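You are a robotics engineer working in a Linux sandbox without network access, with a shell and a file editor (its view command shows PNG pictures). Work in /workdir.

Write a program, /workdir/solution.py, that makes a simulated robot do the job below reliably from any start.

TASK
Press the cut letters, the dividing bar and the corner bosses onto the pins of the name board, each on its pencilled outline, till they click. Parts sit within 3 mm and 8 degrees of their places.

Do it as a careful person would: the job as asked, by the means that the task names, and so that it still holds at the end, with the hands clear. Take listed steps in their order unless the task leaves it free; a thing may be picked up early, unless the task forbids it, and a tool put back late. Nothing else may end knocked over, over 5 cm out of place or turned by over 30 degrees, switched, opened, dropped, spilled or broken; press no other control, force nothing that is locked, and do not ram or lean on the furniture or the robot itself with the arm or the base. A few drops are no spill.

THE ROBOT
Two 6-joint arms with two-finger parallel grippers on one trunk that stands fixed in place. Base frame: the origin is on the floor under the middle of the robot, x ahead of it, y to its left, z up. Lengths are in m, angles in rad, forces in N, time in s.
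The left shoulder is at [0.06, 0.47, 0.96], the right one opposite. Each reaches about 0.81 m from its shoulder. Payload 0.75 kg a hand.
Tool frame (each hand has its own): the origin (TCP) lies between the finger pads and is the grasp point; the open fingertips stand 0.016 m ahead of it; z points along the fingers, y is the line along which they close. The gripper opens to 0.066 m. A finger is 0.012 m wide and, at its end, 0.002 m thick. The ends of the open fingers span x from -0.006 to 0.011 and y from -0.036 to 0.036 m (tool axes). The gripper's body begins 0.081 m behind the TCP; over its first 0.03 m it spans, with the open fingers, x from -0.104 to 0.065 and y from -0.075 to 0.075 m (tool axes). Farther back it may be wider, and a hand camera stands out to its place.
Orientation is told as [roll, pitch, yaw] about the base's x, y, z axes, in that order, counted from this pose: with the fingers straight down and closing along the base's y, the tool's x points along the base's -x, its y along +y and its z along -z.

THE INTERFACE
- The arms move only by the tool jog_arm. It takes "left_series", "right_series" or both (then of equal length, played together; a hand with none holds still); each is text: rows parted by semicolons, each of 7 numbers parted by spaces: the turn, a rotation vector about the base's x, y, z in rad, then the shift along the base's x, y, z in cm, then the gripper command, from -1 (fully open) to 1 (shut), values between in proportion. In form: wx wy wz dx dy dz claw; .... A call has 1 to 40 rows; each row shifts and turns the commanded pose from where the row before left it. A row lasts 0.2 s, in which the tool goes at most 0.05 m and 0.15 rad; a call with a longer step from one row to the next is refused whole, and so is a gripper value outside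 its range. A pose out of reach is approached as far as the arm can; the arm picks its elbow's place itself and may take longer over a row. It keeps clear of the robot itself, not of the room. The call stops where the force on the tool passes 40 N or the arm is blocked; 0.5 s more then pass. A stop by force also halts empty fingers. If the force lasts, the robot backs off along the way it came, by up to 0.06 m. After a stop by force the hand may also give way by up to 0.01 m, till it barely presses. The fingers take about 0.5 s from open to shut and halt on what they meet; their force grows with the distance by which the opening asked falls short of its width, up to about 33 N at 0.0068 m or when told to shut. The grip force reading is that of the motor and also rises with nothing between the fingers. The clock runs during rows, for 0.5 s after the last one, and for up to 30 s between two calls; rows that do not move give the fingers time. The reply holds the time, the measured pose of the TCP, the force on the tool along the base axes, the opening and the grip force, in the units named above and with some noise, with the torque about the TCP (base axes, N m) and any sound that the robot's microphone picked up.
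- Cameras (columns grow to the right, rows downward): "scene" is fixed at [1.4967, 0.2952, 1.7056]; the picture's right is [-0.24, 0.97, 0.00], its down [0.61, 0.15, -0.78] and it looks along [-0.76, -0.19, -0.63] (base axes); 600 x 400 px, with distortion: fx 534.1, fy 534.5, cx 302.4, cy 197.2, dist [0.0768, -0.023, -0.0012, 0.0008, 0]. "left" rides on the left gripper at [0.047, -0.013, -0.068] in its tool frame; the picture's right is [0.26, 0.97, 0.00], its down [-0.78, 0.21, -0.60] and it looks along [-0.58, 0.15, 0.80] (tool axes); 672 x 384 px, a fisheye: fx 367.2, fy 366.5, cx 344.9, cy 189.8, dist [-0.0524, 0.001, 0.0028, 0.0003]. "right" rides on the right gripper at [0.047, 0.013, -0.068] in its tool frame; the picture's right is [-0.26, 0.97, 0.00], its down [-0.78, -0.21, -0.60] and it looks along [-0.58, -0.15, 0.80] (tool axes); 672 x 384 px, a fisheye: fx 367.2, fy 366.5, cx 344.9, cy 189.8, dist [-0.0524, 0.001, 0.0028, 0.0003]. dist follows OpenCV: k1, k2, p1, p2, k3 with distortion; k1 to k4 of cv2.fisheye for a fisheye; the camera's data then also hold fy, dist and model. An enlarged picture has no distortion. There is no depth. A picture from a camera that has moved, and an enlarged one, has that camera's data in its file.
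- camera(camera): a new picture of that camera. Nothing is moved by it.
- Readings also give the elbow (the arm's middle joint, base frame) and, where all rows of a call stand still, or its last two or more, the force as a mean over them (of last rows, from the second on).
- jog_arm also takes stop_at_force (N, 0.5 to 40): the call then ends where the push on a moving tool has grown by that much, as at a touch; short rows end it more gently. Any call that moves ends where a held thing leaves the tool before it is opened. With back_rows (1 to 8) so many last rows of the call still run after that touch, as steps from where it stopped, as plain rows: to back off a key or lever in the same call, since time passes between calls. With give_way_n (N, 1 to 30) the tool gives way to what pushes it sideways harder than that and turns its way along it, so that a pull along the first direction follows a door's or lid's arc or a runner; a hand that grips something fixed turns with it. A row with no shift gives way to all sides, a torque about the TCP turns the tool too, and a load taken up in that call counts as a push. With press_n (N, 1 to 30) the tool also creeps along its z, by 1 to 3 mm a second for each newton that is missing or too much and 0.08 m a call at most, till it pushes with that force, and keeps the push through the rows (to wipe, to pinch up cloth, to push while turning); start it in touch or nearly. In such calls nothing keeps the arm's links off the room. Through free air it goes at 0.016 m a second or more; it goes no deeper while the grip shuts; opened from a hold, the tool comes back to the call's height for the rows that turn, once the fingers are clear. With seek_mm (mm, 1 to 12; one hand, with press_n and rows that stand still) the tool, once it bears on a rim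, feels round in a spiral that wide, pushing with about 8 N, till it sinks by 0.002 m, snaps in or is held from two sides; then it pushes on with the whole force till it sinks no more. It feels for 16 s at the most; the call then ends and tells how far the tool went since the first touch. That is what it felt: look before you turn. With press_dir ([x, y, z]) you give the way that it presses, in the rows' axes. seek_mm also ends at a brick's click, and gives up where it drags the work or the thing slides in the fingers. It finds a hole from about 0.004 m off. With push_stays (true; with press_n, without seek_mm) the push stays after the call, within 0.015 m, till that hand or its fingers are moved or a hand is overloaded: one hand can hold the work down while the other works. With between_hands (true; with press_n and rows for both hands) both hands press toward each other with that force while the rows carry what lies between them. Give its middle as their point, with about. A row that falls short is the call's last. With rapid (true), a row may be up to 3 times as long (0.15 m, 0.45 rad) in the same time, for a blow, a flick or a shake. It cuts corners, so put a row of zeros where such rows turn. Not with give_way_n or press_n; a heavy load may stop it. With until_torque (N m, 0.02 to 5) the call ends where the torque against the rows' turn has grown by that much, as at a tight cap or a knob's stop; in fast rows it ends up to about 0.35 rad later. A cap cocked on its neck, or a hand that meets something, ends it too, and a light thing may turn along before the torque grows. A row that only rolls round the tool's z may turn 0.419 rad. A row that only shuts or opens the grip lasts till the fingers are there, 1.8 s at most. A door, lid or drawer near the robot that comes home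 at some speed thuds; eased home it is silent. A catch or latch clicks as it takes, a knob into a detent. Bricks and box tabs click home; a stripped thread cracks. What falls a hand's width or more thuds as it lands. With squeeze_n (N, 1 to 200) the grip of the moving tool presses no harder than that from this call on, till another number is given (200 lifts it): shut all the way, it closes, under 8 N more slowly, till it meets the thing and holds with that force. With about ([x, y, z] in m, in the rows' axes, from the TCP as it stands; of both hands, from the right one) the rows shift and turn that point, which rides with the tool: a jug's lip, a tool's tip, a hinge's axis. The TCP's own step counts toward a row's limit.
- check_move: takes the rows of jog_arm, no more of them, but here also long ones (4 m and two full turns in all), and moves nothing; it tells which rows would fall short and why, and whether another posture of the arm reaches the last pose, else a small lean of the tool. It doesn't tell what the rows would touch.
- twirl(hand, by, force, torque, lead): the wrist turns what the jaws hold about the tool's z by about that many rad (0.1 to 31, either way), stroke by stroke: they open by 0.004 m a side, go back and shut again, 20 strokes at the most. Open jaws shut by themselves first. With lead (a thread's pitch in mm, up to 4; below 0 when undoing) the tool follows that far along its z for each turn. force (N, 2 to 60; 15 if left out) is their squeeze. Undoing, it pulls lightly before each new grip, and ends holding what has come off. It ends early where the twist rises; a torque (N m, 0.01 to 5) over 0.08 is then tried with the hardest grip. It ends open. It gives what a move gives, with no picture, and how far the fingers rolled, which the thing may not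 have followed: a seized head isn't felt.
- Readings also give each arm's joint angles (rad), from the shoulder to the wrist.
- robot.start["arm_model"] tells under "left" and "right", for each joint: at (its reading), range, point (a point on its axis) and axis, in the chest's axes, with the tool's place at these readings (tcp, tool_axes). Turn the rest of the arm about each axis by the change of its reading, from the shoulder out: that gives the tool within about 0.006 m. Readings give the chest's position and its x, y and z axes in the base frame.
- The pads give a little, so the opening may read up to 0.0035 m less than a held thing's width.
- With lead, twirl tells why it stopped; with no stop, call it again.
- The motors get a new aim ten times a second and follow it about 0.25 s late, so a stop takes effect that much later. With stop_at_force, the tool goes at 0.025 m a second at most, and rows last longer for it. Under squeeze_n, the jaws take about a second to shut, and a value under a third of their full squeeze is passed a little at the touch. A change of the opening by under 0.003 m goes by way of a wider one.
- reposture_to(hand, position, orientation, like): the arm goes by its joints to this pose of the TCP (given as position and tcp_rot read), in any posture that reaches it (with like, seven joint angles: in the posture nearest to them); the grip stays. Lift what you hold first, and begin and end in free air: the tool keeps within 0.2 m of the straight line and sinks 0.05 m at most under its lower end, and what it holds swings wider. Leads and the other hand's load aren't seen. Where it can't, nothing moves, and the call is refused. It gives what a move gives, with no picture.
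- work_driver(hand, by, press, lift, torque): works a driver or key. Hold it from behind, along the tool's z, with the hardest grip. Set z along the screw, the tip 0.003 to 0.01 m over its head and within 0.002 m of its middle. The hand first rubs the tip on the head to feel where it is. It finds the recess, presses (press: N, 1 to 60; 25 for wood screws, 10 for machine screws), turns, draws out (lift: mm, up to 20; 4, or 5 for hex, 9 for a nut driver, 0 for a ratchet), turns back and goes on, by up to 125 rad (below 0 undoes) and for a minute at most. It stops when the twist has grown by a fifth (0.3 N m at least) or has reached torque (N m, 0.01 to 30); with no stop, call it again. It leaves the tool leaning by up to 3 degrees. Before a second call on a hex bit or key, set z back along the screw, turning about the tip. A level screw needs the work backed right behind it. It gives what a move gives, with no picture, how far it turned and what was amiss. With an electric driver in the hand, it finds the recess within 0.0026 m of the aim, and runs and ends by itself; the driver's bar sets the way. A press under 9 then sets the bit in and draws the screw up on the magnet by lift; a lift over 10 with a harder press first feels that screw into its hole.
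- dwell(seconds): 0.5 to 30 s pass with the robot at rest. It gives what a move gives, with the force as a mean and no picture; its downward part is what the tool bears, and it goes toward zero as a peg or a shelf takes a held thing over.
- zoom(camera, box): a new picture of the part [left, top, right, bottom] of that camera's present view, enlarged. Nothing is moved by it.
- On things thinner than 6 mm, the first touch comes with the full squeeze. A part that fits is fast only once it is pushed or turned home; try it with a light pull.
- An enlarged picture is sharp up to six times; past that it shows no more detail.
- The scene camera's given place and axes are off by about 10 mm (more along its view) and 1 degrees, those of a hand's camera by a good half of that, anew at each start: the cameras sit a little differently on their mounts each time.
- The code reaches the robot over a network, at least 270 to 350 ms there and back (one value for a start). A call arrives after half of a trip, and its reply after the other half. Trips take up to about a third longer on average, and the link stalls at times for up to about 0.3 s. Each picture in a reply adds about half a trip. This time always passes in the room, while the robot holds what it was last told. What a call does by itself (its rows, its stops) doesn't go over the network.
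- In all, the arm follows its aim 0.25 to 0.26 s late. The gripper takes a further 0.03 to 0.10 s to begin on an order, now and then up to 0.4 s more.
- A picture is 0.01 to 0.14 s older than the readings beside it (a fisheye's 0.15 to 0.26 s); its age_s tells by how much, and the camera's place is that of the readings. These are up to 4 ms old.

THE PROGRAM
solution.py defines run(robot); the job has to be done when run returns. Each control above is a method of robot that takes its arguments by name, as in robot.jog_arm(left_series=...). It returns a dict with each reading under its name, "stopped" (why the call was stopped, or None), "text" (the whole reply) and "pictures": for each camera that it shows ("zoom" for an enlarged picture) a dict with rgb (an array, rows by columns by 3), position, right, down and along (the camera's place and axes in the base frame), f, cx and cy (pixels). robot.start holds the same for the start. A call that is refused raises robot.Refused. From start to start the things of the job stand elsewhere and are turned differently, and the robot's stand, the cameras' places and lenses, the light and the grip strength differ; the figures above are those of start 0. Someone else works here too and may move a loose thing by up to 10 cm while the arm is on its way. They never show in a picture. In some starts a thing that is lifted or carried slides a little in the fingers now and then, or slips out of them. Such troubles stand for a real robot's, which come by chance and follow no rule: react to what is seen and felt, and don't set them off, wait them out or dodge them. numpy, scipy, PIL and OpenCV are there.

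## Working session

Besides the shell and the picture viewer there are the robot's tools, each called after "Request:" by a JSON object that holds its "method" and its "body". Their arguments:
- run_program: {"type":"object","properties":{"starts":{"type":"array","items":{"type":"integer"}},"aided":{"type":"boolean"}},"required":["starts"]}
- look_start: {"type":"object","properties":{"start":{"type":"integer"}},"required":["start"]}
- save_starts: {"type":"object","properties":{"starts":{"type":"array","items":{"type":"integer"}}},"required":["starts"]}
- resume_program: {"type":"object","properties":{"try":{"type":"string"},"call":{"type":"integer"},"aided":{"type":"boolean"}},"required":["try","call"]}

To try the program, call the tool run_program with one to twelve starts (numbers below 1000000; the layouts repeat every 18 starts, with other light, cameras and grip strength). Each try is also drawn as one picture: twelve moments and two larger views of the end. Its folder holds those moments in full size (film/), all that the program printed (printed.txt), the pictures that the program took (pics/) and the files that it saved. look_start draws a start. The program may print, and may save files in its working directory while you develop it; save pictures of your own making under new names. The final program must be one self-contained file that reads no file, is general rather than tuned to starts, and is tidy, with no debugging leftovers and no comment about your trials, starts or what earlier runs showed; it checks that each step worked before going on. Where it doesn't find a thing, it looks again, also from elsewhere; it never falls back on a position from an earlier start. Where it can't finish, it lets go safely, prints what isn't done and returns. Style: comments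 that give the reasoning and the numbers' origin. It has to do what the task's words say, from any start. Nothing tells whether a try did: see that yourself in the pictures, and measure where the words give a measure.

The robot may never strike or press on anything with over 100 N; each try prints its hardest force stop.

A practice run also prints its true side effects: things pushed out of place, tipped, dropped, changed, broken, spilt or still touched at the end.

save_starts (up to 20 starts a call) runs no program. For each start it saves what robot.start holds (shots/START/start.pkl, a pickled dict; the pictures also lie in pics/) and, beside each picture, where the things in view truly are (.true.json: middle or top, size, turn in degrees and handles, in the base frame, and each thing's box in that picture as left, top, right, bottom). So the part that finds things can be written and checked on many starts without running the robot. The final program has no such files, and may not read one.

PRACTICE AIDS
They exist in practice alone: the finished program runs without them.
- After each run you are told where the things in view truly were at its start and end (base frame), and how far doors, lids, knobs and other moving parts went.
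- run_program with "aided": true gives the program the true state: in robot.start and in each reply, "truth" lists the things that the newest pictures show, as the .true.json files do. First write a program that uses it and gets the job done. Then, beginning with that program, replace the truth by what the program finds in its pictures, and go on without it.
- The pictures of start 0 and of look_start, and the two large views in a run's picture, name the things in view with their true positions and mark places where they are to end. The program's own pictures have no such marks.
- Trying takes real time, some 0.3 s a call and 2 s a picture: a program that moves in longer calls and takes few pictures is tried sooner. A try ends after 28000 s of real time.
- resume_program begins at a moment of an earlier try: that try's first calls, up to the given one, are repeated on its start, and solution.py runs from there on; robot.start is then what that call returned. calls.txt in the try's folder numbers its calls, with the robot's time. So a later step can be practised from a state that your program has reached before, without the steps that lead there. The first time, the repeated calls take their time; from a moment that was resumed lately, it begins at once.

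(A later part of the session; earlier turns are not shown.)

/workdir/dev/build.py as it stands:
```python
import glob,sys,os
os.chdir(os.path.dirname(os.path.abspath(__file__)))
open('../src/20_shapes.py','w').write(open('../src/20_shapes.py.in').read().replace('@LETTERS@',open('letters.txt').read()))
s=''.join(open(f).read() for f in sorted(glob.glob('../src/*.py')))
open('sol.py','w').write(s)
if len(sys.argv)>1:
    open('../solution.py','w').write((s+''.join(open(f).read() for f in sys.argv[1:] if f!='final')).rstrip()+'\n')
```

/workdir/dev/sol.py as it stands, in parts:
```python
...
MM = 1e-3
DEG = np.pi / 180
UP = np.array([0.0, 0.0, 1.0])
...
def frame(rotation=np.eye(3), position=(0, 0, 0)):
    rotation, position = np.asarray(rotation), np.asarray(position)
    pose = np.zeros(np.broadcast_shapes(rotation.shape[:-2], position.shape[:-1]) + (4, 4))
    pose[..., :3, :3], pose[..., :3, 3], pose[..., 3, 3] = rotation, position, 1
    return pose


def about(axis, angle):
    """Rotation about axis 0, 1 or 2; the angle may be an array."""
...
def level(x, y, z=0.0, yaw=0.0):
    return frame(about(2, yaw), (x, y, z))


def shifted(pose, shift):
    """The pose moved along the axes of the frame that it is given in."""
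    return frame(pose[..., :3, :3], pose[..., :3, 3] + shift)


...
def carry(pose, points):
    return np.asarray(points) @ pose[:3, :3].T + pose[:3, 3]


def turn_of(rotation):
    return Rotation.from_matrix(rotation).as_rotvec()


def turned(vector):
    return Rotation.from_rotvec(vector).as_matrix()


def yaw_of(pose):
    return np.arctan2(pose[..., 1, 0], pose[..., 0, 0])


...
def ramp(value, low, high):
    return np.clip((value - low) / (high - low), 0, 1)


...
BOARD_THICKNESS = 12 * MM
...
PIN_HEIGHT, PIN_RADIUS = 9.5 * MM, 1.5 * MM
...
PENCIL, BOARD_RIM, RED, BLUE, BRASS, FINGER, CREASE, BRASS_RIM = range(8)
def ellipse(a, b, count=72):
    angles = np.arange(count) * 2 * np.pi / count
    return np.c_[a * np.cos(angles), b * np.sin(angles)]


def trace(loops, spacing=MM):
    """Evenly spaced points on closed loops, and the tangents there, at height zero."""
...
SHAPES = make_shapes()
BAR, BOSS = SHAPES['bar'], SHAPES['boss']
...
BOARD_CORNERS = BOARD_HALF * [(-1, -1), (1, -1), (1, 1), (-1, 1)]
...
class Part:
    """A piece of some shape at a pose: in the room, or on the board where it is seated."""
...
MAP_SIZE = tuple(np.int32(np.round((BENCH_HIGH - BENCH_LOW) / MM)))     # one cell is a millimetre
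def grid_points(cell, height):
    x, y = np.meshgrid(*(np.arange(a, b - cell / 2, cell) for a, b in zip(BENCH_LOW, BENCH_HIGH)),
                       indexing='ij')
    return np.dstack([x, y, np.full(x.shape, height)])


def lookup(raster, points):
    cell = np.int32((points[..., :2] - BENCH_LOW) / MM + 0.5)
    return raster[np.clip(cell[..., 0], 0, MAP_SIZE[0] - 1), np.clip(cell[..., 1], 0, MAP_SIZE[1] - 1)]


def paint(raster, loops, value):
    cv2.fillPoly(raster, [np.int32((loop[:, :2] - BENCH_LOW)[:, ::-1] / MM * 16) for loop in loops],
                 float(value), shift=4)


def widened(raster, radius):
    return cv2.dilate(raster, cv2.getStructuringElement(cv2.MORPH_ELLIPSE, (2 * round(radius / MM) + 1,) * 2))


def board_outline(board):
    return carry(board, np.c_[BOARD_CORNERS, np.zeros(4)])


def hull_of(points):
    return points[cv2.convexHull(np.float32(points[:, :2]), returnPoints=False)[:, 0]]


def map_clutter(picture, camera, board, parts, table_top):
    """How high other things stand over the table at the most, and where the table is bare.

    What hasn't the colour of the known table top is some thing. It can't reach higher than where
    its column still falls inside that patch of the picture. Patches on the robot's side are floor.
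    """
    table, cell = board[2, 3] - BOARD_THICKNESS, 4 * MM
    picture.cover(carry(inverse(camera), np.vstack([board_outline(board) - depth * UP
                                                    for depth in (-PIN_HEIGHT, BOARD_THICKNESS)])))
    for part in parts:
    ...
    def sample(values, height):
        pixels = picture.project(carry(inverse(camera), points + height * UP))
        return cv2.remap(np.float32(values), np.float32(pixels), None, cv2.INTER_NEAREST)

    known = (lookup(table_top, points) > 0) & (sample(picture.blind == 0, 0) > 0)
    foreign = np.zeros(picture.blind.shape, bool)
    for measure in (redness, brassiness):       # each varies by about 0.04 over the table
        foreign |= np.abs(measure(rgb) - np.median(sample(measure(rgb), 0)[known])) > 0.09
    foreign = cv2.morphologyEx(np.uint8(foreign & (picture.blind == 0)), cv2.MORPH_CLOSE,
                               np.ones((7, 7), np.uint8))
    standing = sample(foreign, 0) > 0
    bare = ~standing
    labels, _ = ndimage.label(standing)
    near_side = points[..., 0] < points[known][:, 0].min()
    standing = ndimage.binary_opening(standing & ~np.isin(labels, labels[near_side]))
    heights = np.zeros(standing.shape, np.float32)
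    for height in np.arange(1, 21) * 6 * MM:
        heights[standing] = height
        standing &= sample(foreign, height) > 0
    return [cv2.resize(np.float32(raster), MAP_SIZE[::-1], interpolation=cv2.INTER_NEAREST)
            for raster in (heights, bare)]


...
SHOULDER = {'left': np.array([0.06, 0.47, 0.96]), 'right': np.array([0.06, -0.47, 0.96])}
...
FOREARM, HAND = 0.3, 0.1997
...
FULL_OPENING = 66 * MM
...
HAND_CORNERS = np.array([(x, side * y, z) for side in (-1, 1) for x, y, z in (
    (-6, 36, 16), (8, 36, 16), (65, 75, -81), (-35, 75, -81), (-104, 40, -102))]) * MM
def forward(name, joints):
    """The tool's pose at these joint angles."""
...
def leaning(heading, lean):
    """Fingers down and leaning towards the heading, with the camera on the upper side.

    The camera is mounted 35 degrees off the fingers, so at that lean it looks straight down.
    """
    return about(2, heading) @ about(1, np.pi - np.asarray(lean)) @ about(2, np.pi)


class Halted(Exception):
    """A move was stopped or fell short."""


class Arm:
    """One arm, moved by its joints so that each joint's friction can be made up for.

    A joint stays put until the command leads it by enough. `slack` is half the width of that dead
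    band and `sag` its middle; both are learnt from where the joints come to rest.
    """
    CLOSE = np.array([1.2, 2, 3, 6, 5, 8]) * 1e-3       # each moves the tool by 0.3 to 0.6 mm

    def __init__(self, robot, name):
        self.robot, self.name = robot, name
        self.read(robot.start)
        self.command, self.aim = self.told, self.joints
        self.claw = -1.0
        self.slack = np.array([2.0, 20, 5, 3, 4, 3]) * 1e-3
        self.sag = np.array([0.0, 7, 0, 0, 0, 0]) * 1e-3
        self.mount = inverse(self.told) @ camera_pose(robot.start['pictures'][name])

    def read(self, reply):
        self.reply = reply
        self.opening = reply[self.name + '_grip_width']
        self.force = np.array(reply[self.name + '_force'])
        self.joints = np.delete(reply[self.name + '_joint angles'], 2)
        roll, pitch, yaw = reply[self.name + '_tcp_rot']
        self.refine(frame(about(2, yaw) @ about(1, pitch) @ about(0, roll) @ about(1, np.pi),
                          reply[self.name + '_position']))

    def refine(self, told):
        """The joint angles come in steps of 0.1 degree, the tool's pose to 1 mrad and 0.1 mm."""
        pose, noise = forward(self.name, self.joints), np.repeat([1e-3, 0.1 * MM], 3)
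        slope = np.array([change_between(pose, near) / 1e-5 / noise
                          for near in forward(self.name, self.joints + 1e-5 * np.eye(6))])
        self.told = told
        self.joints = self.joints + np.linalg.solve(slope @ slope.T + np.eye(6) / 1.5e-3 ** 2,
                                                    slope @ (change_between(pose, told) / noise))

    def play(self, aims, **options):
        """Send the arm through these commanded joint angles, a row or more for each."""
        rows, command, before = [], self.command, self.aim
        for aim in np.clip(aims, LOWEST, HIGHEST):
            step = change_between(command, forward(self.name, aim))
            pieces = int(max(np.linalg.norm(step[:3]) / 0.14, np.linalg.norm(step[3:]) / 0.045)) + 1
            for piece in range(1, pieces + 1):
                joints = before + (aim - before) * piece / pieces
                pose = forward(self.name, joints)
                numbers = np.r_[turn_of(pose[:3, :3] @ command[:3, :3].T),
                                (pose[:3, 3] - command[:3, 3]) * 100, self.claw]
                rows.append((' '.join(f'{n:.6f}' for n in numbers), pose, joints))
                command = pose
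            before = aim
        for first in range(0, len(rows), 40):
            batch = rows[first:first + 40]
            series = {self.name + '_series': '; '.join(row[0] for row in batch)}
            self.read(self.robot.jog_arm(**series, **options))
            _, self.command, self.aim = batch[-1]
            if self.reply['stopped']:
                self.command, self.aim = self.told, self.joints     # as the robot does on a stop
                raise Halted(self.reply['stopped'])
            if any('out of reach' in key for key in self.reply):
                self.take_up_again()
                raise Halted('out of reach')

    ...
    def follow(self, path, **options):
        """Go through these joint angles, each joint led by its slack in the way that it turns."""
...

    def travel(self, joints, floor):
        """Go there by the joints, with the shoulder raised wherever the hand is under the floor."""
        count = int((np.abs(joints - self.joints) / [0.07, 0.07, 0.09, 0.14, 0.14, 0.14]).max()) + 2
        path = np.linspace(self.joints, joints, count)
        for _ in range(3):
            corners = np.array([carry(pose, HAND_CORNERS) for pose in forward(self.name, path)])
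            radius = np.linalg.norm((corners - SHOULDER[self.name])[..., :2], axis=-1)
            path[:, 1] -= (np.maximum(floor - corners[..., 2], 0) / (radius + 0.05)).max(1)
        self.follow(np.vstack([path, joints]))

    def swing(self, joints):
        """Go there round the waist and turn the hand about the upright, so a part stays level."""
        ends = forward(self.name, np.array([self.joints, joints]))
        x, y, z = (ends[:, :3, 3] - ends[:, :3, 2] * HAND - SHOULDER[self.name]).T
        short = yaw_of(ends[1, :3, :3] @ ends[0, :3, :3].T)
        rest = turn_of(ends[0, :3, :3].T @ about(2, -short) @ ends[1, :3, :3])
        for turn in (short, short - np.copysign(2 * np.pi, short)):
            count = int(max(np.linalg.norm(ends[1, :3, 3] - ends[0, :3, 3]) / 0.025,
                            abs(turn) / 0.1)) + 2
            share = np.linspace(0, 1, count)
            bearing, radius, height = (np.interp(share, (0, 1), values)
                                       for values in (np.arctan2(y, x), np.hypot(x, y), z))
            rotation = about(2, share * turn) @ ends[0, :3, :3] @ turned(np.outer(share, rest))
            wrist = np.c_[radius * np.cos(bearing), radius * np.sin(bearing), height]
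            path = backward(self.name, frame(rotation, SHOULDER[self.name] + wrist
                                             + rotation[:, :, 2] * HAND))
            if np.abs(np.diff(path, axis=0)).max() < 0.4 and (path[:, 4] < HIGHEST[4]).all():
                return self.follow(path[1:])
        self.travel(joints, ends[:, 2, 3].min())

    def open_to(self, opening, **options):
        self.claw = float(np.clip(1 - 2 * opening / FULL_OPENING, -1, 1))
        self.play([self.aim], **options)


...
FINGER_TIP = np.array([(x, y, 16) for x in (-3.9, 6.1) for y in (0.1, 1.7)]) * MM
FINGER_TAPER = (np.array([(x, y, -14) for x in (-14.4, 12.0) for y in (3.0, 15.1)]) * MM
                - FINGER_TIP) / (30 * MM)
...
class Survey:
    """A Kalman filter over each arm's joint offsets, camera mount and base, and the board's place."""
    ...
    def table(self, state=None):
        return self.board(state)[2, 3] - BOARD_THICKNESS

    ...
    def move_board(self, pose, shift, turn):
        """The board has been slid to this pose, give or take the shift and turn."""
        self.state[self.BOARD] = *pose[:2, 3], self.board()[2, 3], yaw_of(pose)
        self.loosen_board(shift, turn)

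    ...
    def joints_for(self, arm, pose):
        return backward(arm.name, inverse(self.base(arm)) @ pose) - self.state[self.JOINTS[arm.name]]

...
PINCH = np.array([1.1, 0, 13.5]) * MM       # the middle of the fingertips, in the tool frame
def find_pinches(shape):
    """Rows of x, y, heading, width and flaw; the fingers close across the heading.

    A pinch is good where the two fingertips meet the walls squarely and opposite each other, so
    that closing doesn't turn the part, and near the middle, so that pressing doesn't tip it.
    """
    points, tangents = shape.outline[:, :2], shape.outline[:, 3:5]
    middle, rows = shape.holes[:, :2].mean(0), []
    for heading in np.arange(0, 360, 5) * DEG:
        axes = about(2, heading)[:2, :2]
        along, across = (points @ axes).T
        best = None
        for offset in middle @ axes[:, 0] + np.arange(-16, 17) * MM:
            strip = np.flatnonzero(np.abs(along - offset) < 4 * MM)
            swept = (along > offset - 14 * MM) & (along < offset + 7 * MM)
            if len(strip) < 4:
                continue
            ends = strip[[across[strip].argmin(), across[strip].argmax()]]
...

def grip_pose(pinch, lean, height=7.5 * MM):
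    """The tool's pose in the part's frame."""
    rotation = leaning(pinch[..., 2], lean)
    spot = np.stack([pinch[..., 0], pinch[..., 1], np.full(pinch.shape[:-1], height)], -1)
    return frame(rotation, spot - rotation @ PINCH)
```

View /workdir/v/a.png

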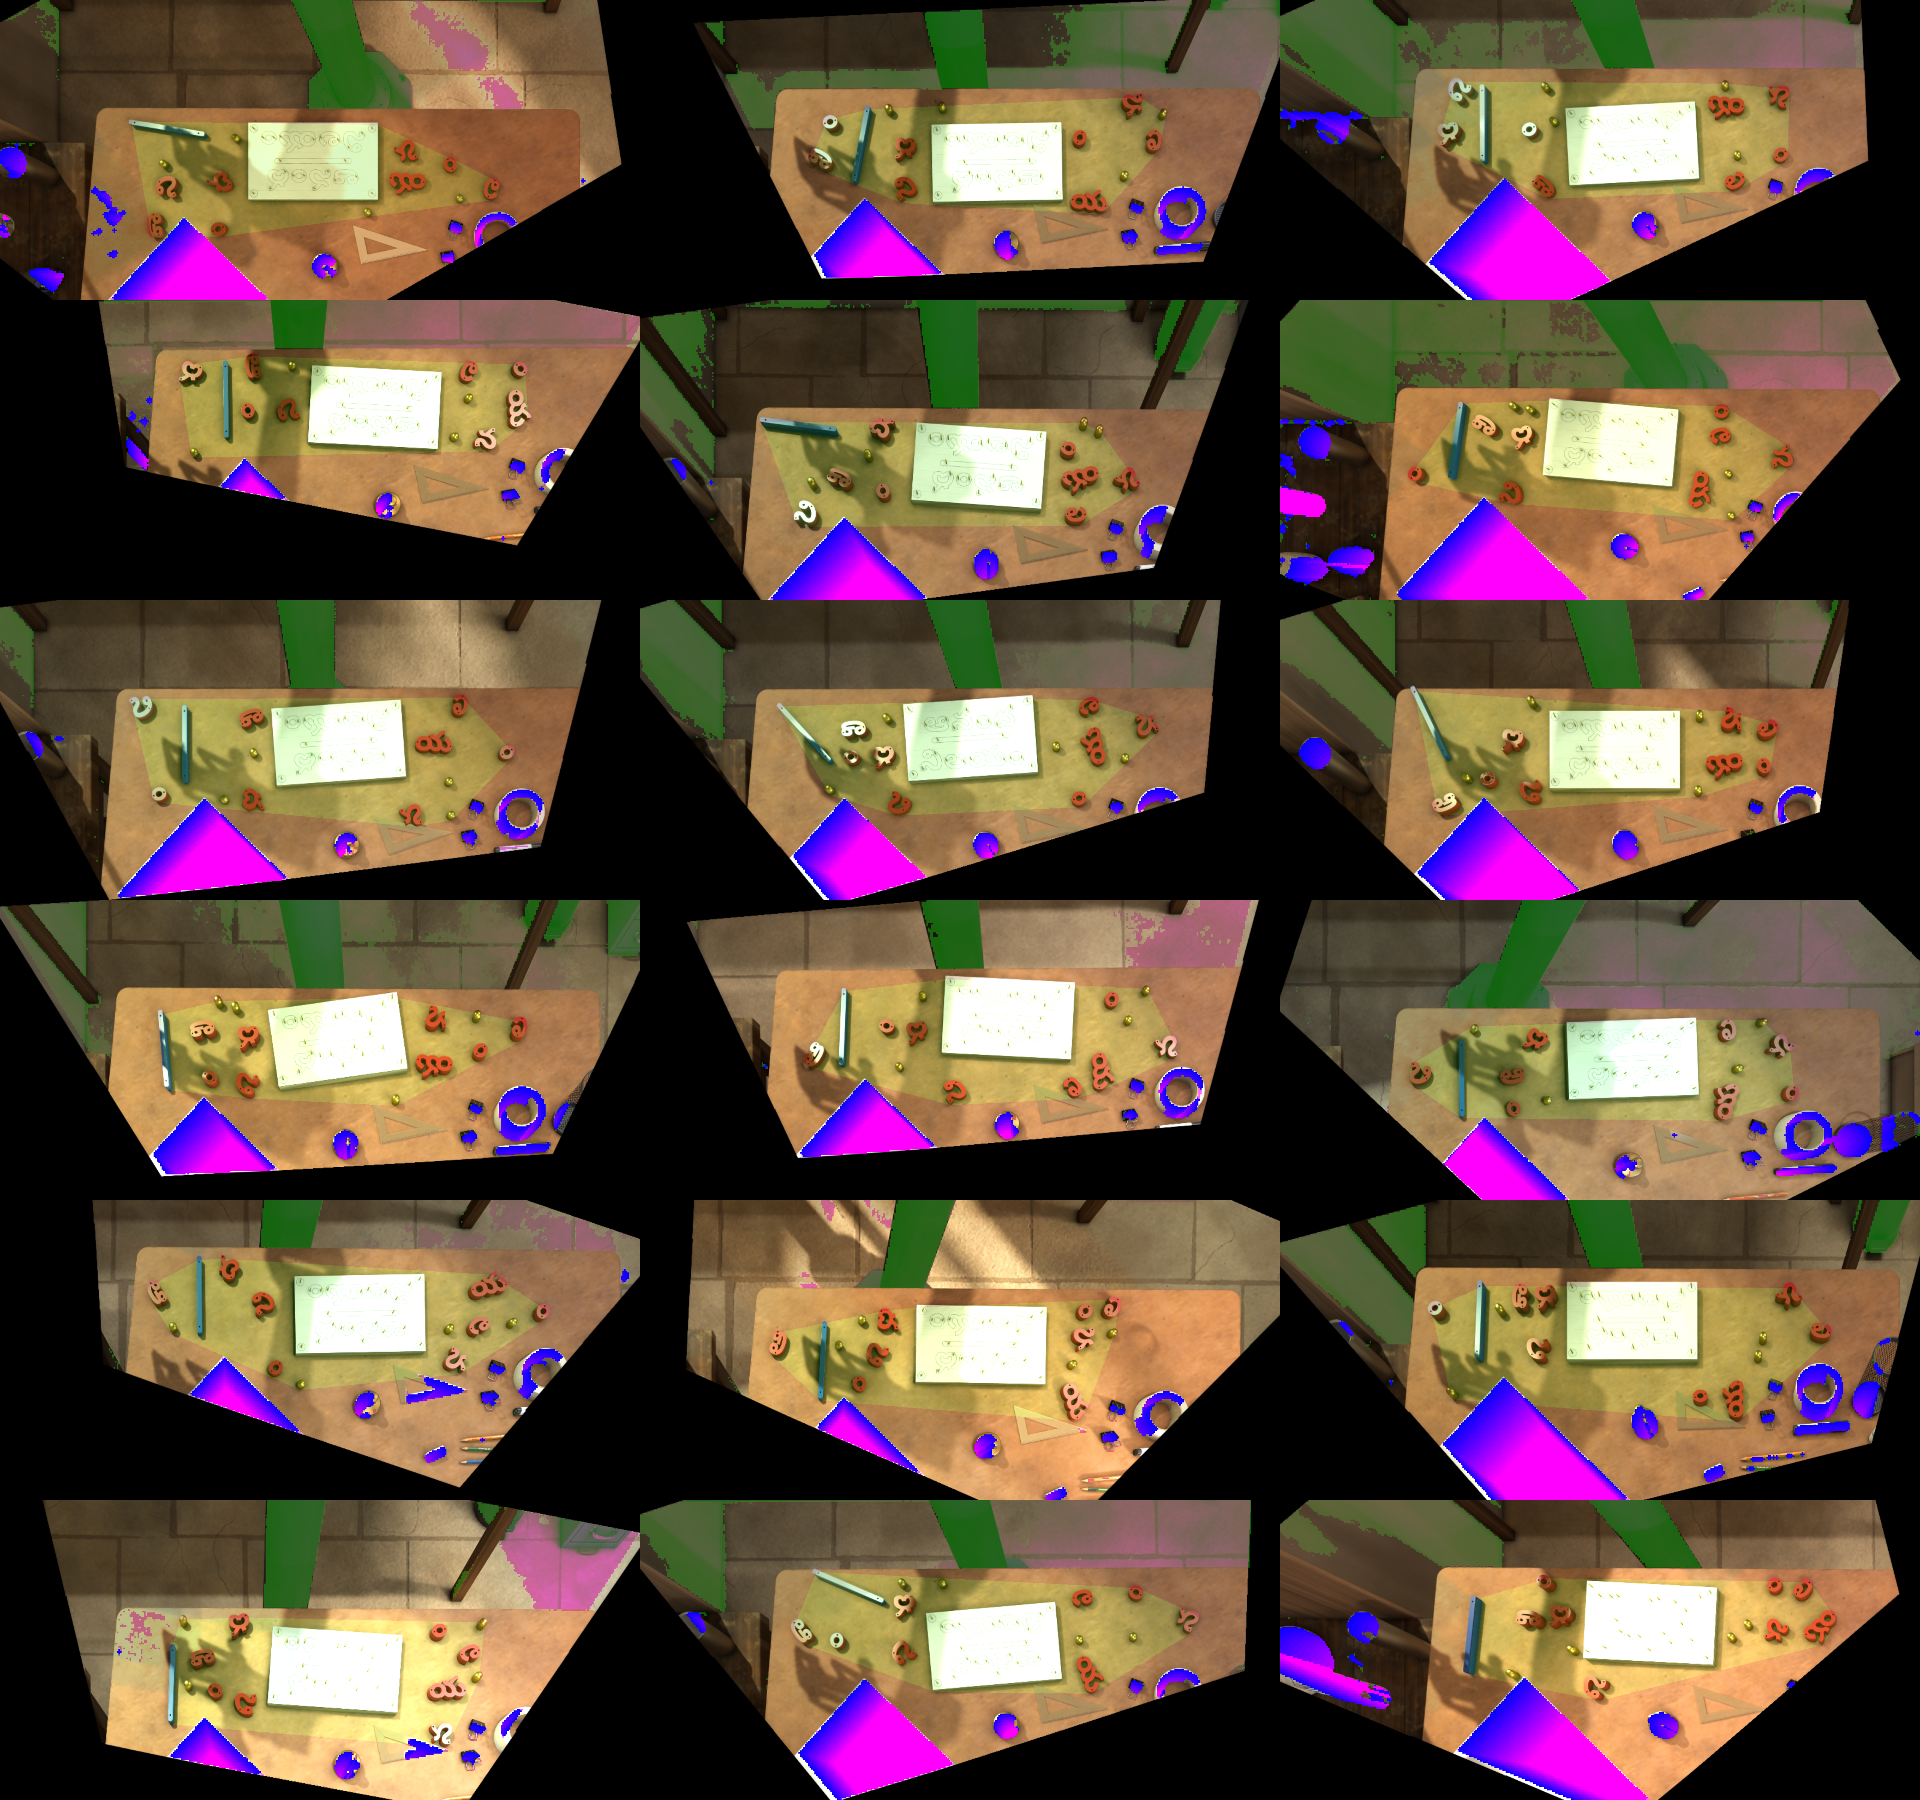

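```bash
cd /workdir/src; python3 - <<'E'
p='33_map.py';s=open(p).read()
s=s.replace('''"""How high other things stand over the table at the most, and where the table is bare.''','''"""How high other things stand over the table at the most.''')
s=s.replace("""    bare = ~standing
""","")
s=s.replace("""    return [cv2.resize(np.float32(raster), MAP_SIZE[::-1], interpolation=cv2.INTER_NEAREST)
            for raster in (heights, bare)]
""","""    return cv2.resize(heights, MAP_SIZE[::-1], interpolation=cv2.INTER_NEAREST)
""")
s=s.replace("""    foreign = cv2.morphologyEx(np.uint8(foreign & (picture.blind == 0)), cv2.MORPH_CLOSE,
                               np.ones((7, 7), np.uint8))
""","""    foreign = cv2.morphologyEx(np.uint8(foreign & (picture.blind == 0)), cv2.MORPH_CLOSE,
                               np.ones((13, 13), np.uint8))
""")
open(p,'w').write(s)

p='40_arm.py';s=open(p).read()
s=s.replace('''class Halted(Exception):
    """A move was stopped or fell short."""
''','''def swing(name, start, end):
    """Poses from one to the other, round the waist; the hand turns about the upright only, so a
    part stays level. It never turns through pointing straight out, where the wrist roll ends."""
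    x, y, z = (np.array([pose[:3, 3] - pose[:3, 2] * HAND for pose in (start, end)]) - SHOULDER[name]).T
    bearings = np.arctan2(y, x)
    sideways = (np.array([yaw_of(pose @ frame(about(2, np.pi / 2))) - np.pi / 2 for pose in (start, end)])
                - bearings) % (2 * np.pi)
    turn = np.diff(sideways + bearings)[0]
    rest = turn_of(start[:3, :3].T @ about(2, -turn) @ end[:3, :3])
    count = int(max(np.linalg.norm(end[:3, 3] - start[:3, 3]) / 0.02, abs(turn) / 0.08)) + 2
    share = np.linspace(0, 1, count)
    bearing, radius, height = (np.interp(share, (0, 1), values) for values in (bearings, np.hypot(x, y), z))
    rotation = about(2, share * turn) @ start[:3, :3] @ turned(np.outer(share, rest))
    wrist = SHOULDER[name] + np.c_[radius * np.cos(bearing), radius * np.sin(bearing), height]
    return frame(rotation, wrist + rotation[:, :, 2] * HAND)


class Trouble(Exception):
    """A step didn't work out; the text says what was seen or felt."""
''')
i=s.index('    def swing(self');j=s.index('    def open_to')
s=s[:i]+s[j:]
s=s.replace("raise Halted(self.reply['stopped'])","raise Trouble(f\"the {self.name} arm stopped: {self.reply['stopped']}\")")
s=s.replace("raise Halted('out of reach')","raise Trouble(f'the {self.name} arm fell short')")
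s=s.replace('''    A joint stays put until the command leads it by enough. `slack` is half the width of that dead
    band and `sag` its middle; both are learnt from where the joints come to rest.
    """
    CLOSE = np.array([1.2, 2, 3, 6, 5, 8]) * 1e-3       # each moves the tool by 0.3 to 0.6 mm
''','''    A joint stays put until the command leads it by enough. SLACK is half the width of that dead
    band; `sag`, its middle, is learnt from where the joints come to rest.
    """
    SLACK = np.array([2, 20, 5, 3, 4, 3]) * 1e-3
    CLOSE = np.array([1.2, 2, 3, 6, 5, 8]) * 1e-3       # each moves the tool by about 1 mm or less
    STIFFNESS = np.array([80, 230, 200, 12, 60, 5.0])   # N m / rad, from each joint's give under load
    PARKED = np.array([-0.3, -0.55, 2.0, 0, 1.6, 0])    # folded up beside the shoulder
''')
s=s.replace('''        self.robot, self.name = robot, name
        self.read(robot.start)
        self.command, self.aim = self.told, self.joints
        self.claw = -1.0
        self.slack = np.array([2.0, 20, 5, 3, 4, 3]) * 1e-3
        self.sag = np.array([0.0, 7, 0, 0, 0, 0]) * 1e-3
''','''        self.robot, self.name = robot, name
        self.claw, self.clicks = -1.0, 0
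        self.read(robot.start)
        self.command, self.aim = self.told, self.joints
        self.sag = np.array([0, 0.024, 0, 0, 0, 0])
''')
s=s.replace("self.slack","self.SLACK")
s=s.replace('''        self.reply = reply
''','''        self.reply = reply
        self.listen(reply)
''')
s=s.replace('''    def refine(self, told):''','''    def listen(self, reply):
        self.clicks += any(word in str(reply.get('heard')) for word in ('snap', 'click'))

    def refine(self, told):''')
i=s.index('    def travel(self');
s=s[:i]+'''    def route(self, joints):
        count = int((np.abs(joints - self.joints) / [0.07, 0.07, 0.09, 0.14, 0.14, 0.14]).max()) + 2
        return np.linspace(self.joints, joints, count)

    def travel(self, joints, floor):
        """Go there by the joints, with the shoulder raised wherever the hand is under the floor."""
        path = self.route(joints)
        for _ in range(3):
            corners = carry_all(forward(self.name, path), HAND_CORNERS)
            radius = np.linalg.norm((corners - SHOULDER[self.name])[..., :2], axis=-1)
            path[:, 1] -= (np.maximum(floor - corners[..., 2], 0) / (radius + 0.05)).max(1)
        self.follow(np.vstack([path[:1], path, path[-1:], joints]))

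    def set_opening(self, opening):
        """The fingers go to this opening with the next move."""
        self.claw = float(np.clip(1 - 2 * opening / FULL_OPENING, -1, 1))

    def open_to(self, opening):
        self.set_opening(opening)
        self.play([self.aim])


'''
open(p,'w').write(s)

p='10_frames.py';s=open(p).read()
s=s.replace('''def turn_of(rotation):''','''def carry_all(poses, points):
    """The same points under each of many poses."""
    return points @ np.swapaxes(poses[..., :3, :3], -1, -2) + poses[..., None, :3, 3]


def turn_of(rotation):''')
open(p,'w').write(s)

p='60_grips.py';s=open(p).read()
s=s.replace('''    points, tangents = shape.outline[:, :2], shape.outline[:, 3:5]
    middle, rows = shape.holes[:, :2].mean(0), []
    for heading in np.arange(0, 360, 5) * DEG:
''','''    if shape is BAR:    # the hand's camera sees 45 mm to either side, and one end must be in view
        return np.array([(side * 50 * MM, 0, 0, 12 * MM, 0) for side in (-1, 1)])
    points, tangents = shape.outline[:, :2], shape.outline[:, 3:5]
    middle, rows = shape.holes[:, :2].mean(0), []
    for heading in np.arange(0, 360 / len(shape.turns), 5) * DEG:
''')
i=s.index('def grip_pose')
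s=s[:i]+'''def grip_pose(pinch, lean):
    """The tool's pose in the part's frame. At 7.5 mm the fingertips stay 2 to 4 mm off the ground."""
    rotation = leaning(pinch[2], lean)
    return frame(rotation, np.r_[pinch[:2], 7.5 * MM] - rotation @ PINCH)


class Grips:
    """All the ways to hold a shape. The hand leans to reach farther; at 44 degrees its bracket
    would come down to the height of the fingers."""
    LEANS = np.array([10, 17, 24, 30, 35, 39]) * DEG

    def __init__(self, shape):
        rows = list(itertools.product(find_pinches(shape), self.LEANS))
        self.poses = np.array([grip_pose(*row) for row in rows])
        self.widths = np.array([pinch[3] for pinch, _ in rows])
        self.flaws = np.array([pinch[4] + abs(lean - 28 * DEG) / (30 * DEG) for pinch, lean in rows])


GRIPS = {shape: Grips(shape) for shape in SHAPES.values()}

# Points all over a finger's lower end, and along the underside of the hand's body.
FINGER_POINTS = np.array([(1 - u) * ((1 - v) * ends[0] + v * ends[1]) + u * ((1 - v) * ends[2] + v * ends[3])
                          for length in np.array([0, 5, 10, 16, 24]) * MM
                          for ends in [FINGER_TIP + FINGER_TAPER * length]
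                          for u in np.linspace(0, 1, 4) for v in (0, 1)])
BODY_POINTS = np.array([(x, y * half, z) for x, half, z in ((-104, 40, -102), (-70, 57, -92), (-35, 75, -81))
                        for y in np.linspace(-1, 1, 7)]) * MM


def hand_points(openings):
    """For each opening, points of the fingers in the tool frame."""
    one = FINGER_POINTS + np.multiply.outer(openings, (0, 0.5, 0))[..., None, :]
    return np.concatenate([one, one * (1, -1, 1)], -2)


'''
open(p,'w').write(s)
E
cat > 70_planning.py <<'E'
# ---------------------------------------------------------------------------------------------
# Planning. A part is held the same way from where it lies to where it goes. Where no grip suits
# both ends, or one arm can't reach both, it is laid down on the way and taken up anew.
# ---------------------------------------------------------------------------------------------

# Costs are in points: 1 is a slight drawback, and a plan above NO_GOOD isn't tried.
RELAY_COST, NEAR_COST, HIT_COST, NO_GOOD = 5.0, 3.0, 40.0, 150.0
ROOM_TO_TAKE, ROOM_TO_LEAVE = 12 * MM, 5 * MM       # how much wider than a part the fingers open


def posture_cost(joints, fine):
    """Near a straight elbow or wrist, the joints' jitter grows to more than a pin hole forgives."""
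    _, shoulder, elbow, roll, pitch, twist = np.moveaxis(joints, -1, 0)
    cost = ((np.maximum((1.15 if fine else 0.85) - elbow, 0) / 0.17) ** 2
            + (np.maximum((0.7 if fine else 0.5) - pitch, 0) / 0.15) ** 2
            + np.maximum(np.abs(twist) - 2.6, 0) * 2)
    within = ((elbow > 0.5) & (elbow < 2.9) & (pitch > 0.3) & (pitch < 2.05) & (np.abs(roll) < 2.2)
              & (np.abs(twist) < 2.87) & (shoulder > -1.6))
    return np.where(within, cost, np.inf)


class Leg:
    """One carry: the part is gripped at start @ grip and let go at goal @ grip.

    The goal is a place on the board, in the board's frame, or else a spot on the table.
    """

    def __init__(self, cost, arm, part, index, start, goal, place):
        self.cost, self.arm, self.part = cost, arm, part
        self.start, self.goal, self.place = start, goal, place
        self.grip, self.width = GRIPS[part.shape].poses[index], GRIPS[part.shape].widths[index]


class Bench:
    """What lies where, and how a part can be brought to its place."""

    def __init__(self, survey, arms):
        self.survey, self.arms = survey, arms
        self.loose, self.seated = [], {}        # parts in the room; parts by their index in PLACES
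        self.clutter = np.zeros(MAP_SIZE, np.float32)
        self.table_top = np.zeros(MAP_SIZE, np.float32)     # 1 between things seen lying on it

    def free_places(self, shape):
        return [index for index, place in enumerate(PLACES) if place[0] is shape and index not in self.seated]

    def seated_parts(self):
        return [Part(part.shape, self.survey.board() @ part.pose) for part in self.seated.values()]

    def heights(self, without=None):
        """The height of things over the table, but for one part and the pins that it may go on."""
        raster, board = self.clutter.copy(), self.survey.board()
        paint(raster, [board_outline(board)], BOARD_THICKNESS)
        for shape, home in PLACES:
            if without is None or shape is not without.shape:
                for pin in carry(board @ home, shape.holes):
                    paint(raster, [pin[:2] + ellipse(PIN_RADIUS, PIN_RADIUS, 8)], BOARD_THICKNESS + PIN_HEIGHT)
        for part in self.loose + self.seated_parts():
            if part is not without:
                top = carry(part.pose, part.shape.corners)[:, 2].max() - self.survey.table()
                paint(raster, [carry(part.pose, np.c_[part.shape.loops[0], 0 * part.shape.loops[0][:, 0]])], top)
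        return raster

    def grip_costs(self, arm, shape, pose, layers, room, fine=False):
        """The cost of each grip on a part at this pose, and the turn of the part that gives it.

        Both come for either sign of the wrist roll, since a carry can't change that sign.
        """
        grips = GRIPS[shape]
        tools = (pose @ frame(about(2, np.array(shape.turns))))[:, None] @ grips.poses
        joints = self.survey.joints_for(arm, tools)
        costs = posture_cost(joints, fine)
        possible = np.isfinite(costs)
        if layers and possible.any():
            fingers = hand_points(np.broadcast_to(grips.widths, costs.shape)[possible] + room)
            points = np.concatenate([carry_all(tools[possible], fingers),
                                     carry_all(tools[possible], BODY_POINTS) - 8 * MM * UP], 1)
            for layer, cost in zip(layers, (HIT_COST, NEAR_COST)):
                sunk = (lookup(layer, points) + self.survey.table() - points[..., 2]).max(1)
                costs[possible] += cost * ramp(sunk, -MM, 3 * MM)
        costs = np.array([np.where(sign * joints[..., 5] > 0, costs, np.inf) for sign in (-1, 1)])
        return costs.min(1), costs.argmin(1)

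    def relay_spots(self, shape, heights):
        """Poses on the known table top where the part would lie well clear of other things."""
        spots = grid_points(30 * MM, self.survey.table()).reshape(-1, 3)
        spots = spots[lookup(self.table_top, spots) > 0]
        yaws = np.arange(0, 2 * np.pi / len(shape.turns), 20 * DEG)
        poses = frame(about(2, yaws), spots[:, None]).reshape(-1, 4, 4)
        clear = ((lookup(widened(heights, 20 * MM), carry_all(poses, shape.outline[::6, :3])) == 0).all(1)
                 & (lookup(self.table_top, carry_all(poses, 0.7 * shape.holes)) > 0).all(1))
        return poses[clear]

    def plan(self, part, with_relays):
        """The first leg of the cheapest way to a place of this part."""
        shape, flaws, heights = part.shape, GRIPS[part.shape].flaws, self.heights(part)
        layers = [widened(heights, MM), widened(heights, 4 * MM)]
        places, board = self.free_places(shape), self.survey.board()
        spots = self.relay_spots(shape, heights) if with_relays else []

        def tables(poses, room, fine=False):
            """Costs and turns, each by pose, arm, sign and grip."""
            both = np.array([[self.grip_costs(arm, shape, pose, layers, room, fine) for arm in self.arms]
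                             for pose in poses], np.float32)
            return both[:, :, 0], both[:, :, 1]

        taking, taking_turns = tables([part.pose], ROOM_TO_TAKE)
        ending, turns = tables([board @ PLACES[place][1] for place in places], ROOM_TO_LEAVE, True)
        ending = onward = ending + flaws
        if len(spots):
            passing, passing_turns = tables(spots, ROOM_TO_TAKE)
            turns = np.concatenate([turns, passing_turns])
            for _ in range(2):      # each round allows one more stop on the way
                rest = (passing + onward.min(0)).min((1, 2, 3), keepdims=True)
                onward = np.concatenate([ending, passing + rest + RELAY_COST + flaws / 2])
        total = taking + onward
        goal, arm, sign, index = best = np.unravel_index(total.argmin(), total.shape)
        start, end = (level(0, 0, 0, shape.turns[int(turn)])
                      for turn in (taking_turns[0, arm, sign, index], turns[best]))
        place = places[goal] if goal < len(places) else None
        end = (spots[goal - len(places)] if place is None else PLACES[place][1]) @ end
        return Leg(total[best], self.arms[arm], part, index, part.pose @ start, end, place)

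    def next_leg(self, parts):
        """Parts that can go straight to their places go first, which also makes room."""
        direct = sorted((self.plan(part, False) for part in parts), key=lambda leg: leg.cost)
        for leg in direct:
            if leg.cost > RELAY_COST:
                leg = self.plan(leg.part, True)
            if leg.cost < HIT_COST:
                return leg
            direct[[other.part for other in direct].index(leg.part)] = leg
        return min(direct, key=lambda leg: leg.cost)

    def reach_cost(self, board):
        """How awkward the postures at the places still to be filled are, with the board like this."""
        return sum(min(NO_GOOD / 4, *((self.grip_costs(arm, shape, board @ home, None, 0, True)[0]
                                       + GRIPS[shape].flaws).min() for arm in self.arms))
                   for index, (shape, home) in enumerate(PLACES) if index not in self.seated)

    def best_slide(self, slid):
        """A shift of the board that brings its far places within easy reach, or None.

        With what it has been slid already, it stays within 36 mm of where it lay, and no more
        than 25 mm of that is towards the table's edge.
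        """
        board, others = self.survey.board(), self.clutter.copy()
        for part in self.loose:
            paint(others, [hull_of(carry(part.pose, part.shape.corners))], 1)
        others, rim = widened(others, 8 * MM), trace([BOARD_CORNERS], 5 * MM)[:, :3]
        best, least = None, self.reach_cost(board) - 2
        for x, y in ((-25, 0), (-25, 26), (-25, -26), (-15, 32), (-15, -32), (-25, 13), (-25, -13)):
            shift = np.array([x, y, 0]) * MM - slid
            if least > 0 and not any(lookup(others, carry(shifted(board, share * shift), rim)).any()
                                     for share in (0.5, 1)):
                cost = self.reach_cost(shifted(board, shift))
                if cost < least:
                    best, least = shift, cost
        return best


E
cd ../dev; python3 build.py; cat > p5.py <<'E'
import pickle,sys,time
from sol import *
np.set_printoptions(suppress=True,linewidth=200,precision=2)
class A:
    def __init__(s,n):s.name=n
for n in eval(sys.argv[1]):
    B,F,H,_,top=pickle.load(open('/tmp/map%d.pkl'%n,'rb'));t0=time.time()
    sv=Survey();sv.state[sv.BOARD]=*B[:3,3],yaw_of(B);b=Bench(sv,[A('left'),A('right')])
    b.loose=[Part(SHAPES[k],p) for k,p in F];b.clutter=np.float32(H);b.table_top=np.float32(top);o='';slid=np.zeros(3)
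    for kind in (RED,BLUE,BRASS):
        for it in range(30):
            parts=[p for p in b.loose if p.shape.kind==kind]
            if not parts:break
            leg=b.next_leg(parts);sh=leg.part.shape
            if leg.cost>NO_GOOD:o+=' FAIL:'+sh.name;b.loose.remove(leg.part);continue
            if leg.place is None:
                leg.part.pose=leg.goal;o+=' %s:%s>%.0f'%(leg.arm.name[0],sh.name,leg.cost)
            else:
                q=sv.joints_for(leg.arm,sv.board()@leg.goal@leg.grip)
                b.loose.remove(leg.part);b.seated[leg.place]=Part(sh,leg.goal);o+=' %s:%s=%.0f'%(leg.arm.name[0],sh.name,leg.cost)+('(e%.1f)'%q[2] if q[2]<1.05 else '')
                if np.linalg.norm((leg.goal@leg.grip)[:2,3])<.075:
                    s=b.best_slide(slid)
                    if s is not None:slid+=s;sv.move_board(shifted(sv.board(),s),0,0);o+=' SLIDE%s'%(s[:2]*1e3)
    print(n,o,'%.0fs'%(time.time()-t0),flush=True)
E
export OMP_NUM_THREADS=1; python3 p5.py "range(18,27)" > /tmp/o1 2>&1 & python3 p5.py "range(27,36)" > /tmp/o2 2>&1; wait; cat /tmp/o1 /tmp/o2
```

```text
18  l:la=0 SLIDE[-25.  13.] l:ya=0 r:da=2(e1.0) l:o=3(e0.9) l:na=6(e0.8) r:o>12 r:o=5(e0.8) FAIL:ni FAIL:aa r:bar=5(e0.8) r:boss=0 l:boss=0 l:boss=0 r:boss=1(e1.0) 7s
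19  l:o=0 l:na=2 SLIDE[-25.  26.] l:la=2 r:da>6 l:da=1 l:ya>7 l:ya=1 r:ni>8 l:ni=2 r:o>5 l:o=0 r:aa>6 l:aa=1 r:bar>6 l:bar=1 l:boss=0 l:boss=0 l:boss=0 l:boss=8(e0.7) 7s
20  l:o=0 SLIDE[-25. -13.] r:o=0 l:ya=1 r:da=5(e0.8) l:la>5 l:la=0 l:na>7 l:na=1 r:aa>6 l:aa=1 r:ni>7 l:ni=2 r:bar>7 l:bar=2 l:boss=0 l:boss=0 l:boss=0 r:boss=2(e0.9) 11s
21  l:o=0 l:la=0 r:o=0 l:ya=0 l:ni=3 r:da=5(e0.9) l:na=5 r:aa>6 l:aa=1 r:bar>5 l:bar=0 l:boss=0 l:boss=0 r:boss=0 l:boss=0 5s
22  l:ya=0 SLIDE[-25.  13.] l:o=0 l:la>5 l:la=0 l:na>6 l:na=1 r:o>12 l:o>7 l:o=1 r:da>15 r:da=10(e0.7) r:aa>12 l:aa=6(e0.8) r:ni>13 l:ni>8 l:ni=2 r:bar>14 l:bar>8 l:bar=0 SLIDE[  0. -39.] l:boss=0 r:boss=0 l:boss=0 r:boss=2(e0.9) 15s
23  l:o=0 l:la=0 r:da=3(e1.0) r:o=8(e0.8) l:na>7 l:na=1 l:ya>6 l:ya=0 r:aa>16 l:aa>11 l:aa=1 FAIL:ni r:bar>8 r:bar=3(e0.9) l:boss=0 l:boss=0 r:boss=0 r:boss=1(e1.0) 12s
24  l:o=0 l:la=0 l:aa=2 r:o>5 l:o=0 SLIDE[-25. -26.] l:ya>6 l:ya=1 l:na>7 l:na=2 r:da>8 r:da=2 r:ni>9 l:ni=3 r:bar>7 r:bar=2(e0.9) l:boss=0 l:boss=0 r:boss=0 r:boss=1 12s
25  l:o=0 l:na=2 SLIDE[-25. -13.] r:o=2(e1.0) l:ya>6 l:ya=0 l:la>7 l:la=2(e1.0) r:ni>10 r:ni=3(e1.0) r:da>21 r:da=16(e0.5) r:aa>6 r:aa=1 r:bar=2(e1.0) l:boss=0 l:boss=0 r:boss=0 r:boss=0 12s
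26  r:o=0 l:ya=0 SLIDE[-25. -13.] l:o=0 l:la=2 l:na=2 r:da=3(e1.0) r:ni>14 l:ni=8 r:aa>38 r:aa>15 l:aa>10 l:aa=1 r:bar>10 r:bar=5(e0.8) l:boss=0 l:boss=0 r:boss=0 r:boss=1(e1.0) 11s
27  r:o=0 l:o=0 SLIDE[-25. -13.] l:ya=1 r:da=3(e0.9) l:la=4 l:na=5 r:aa>16 l:aa>11 l:aa=1 FAIL:ni r:bar>11 r:bar=6(e0.7) l:boss=0 l:boss=0 r:boss=0 r:boss=1(e1.0) 9s
28  l:o=0 r:o=0 l:la=0 l:da=1 l:na=2 l:ni>10 l:ni=2 l:ya>6 l:ya=0 r:aa>6 l:aa=1(e1.0) r:bar>5 l:bar=0 l:boss=0 l:boss=0 r:boss=0 l:boss=0 5s
29  l:la=0 l:o=1 SLIDE[-25. -26.] r:o=1(e1.0) l:na=1 r:da=5(e0.9) r:ni>11 l:ni=5 l:ya>6 l:ya=0 r:aa>12 l:aa>7 l:aa=1 r:bar>12 l:bar>7 l:bar=0 l:boss=0 l:boss=0 r:boss=0 r:boss=4(e0.9) 10s
30  l:o=0 l:la=0 l:na=1 r:da=3(e0.9) l:ni=3 r:o>5 r:o=0 l:ya>6 l:ya=1 r:aa>6 l:aa=1 r:bar>5 l:bar=0 l:boss=0 l:boss=0 r:boss=0 r:boss=4 6s
31  l:o=0 l:na=1(e1.0) SLIDE[-25. -26.] r:da=3(e1.0) l:la=4 r:o>8 r:o=3(e0.9) l:ya>6 l:ya=1 FAIL:ni FAIL:aa r:bar>7 r:bar=2(e0.9) l:boss=0 l:boss=0 r:boss=0 r:boss=0 7s
32  r:o=0 l:la=0 l:ya=1 l:da=1 l:o=1 l:na=1 r:ni>8 l:ni=3 r:aa>6 l:aa=1 r:bar>5 l:bar=0 l:boss=0 l:boss=0 r:boss=0 r:boss=1(e1.0) 6s
33  l:la=0 SLIDE[-25.  26.] l:o=0 r:o>6 l:o=1(e1.0) l:na>8 l:na=2(e1.0) r:da>14 l:da=9(e0.8) r:ni>8 l:ni=3 l:ya>7 l:ya=1 SLIDE[  0. -39.] FAIL:aa FAIL:bar l:boss=0 r:boss=0 l:boss=0 r:boss=3(e0.9) 10s
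34  l:o=0 SLIDE[-25.  26.] l:la=0 r:o=0 l:da=1 r:ni>8 l:ni=2 l:ya>6 l:ya=1 l:na>6 l:na=1 r:aa>7 l:aa=1 r:bar>5 l:bar=0 l:boss=0 l:boss=0 l:boss=0 l:boss=3(e0.9) 8s
35  l:o=0 l:o=0 l:ya=0 l:da=1 l:na=1 l:ni=4 l:aa=4 l:la>5 l:la=0 r:bar>5 l:bar=0 l:boss=0 l:boss=0 l:boss=0 r:boss=3(e0.9) 5s
```

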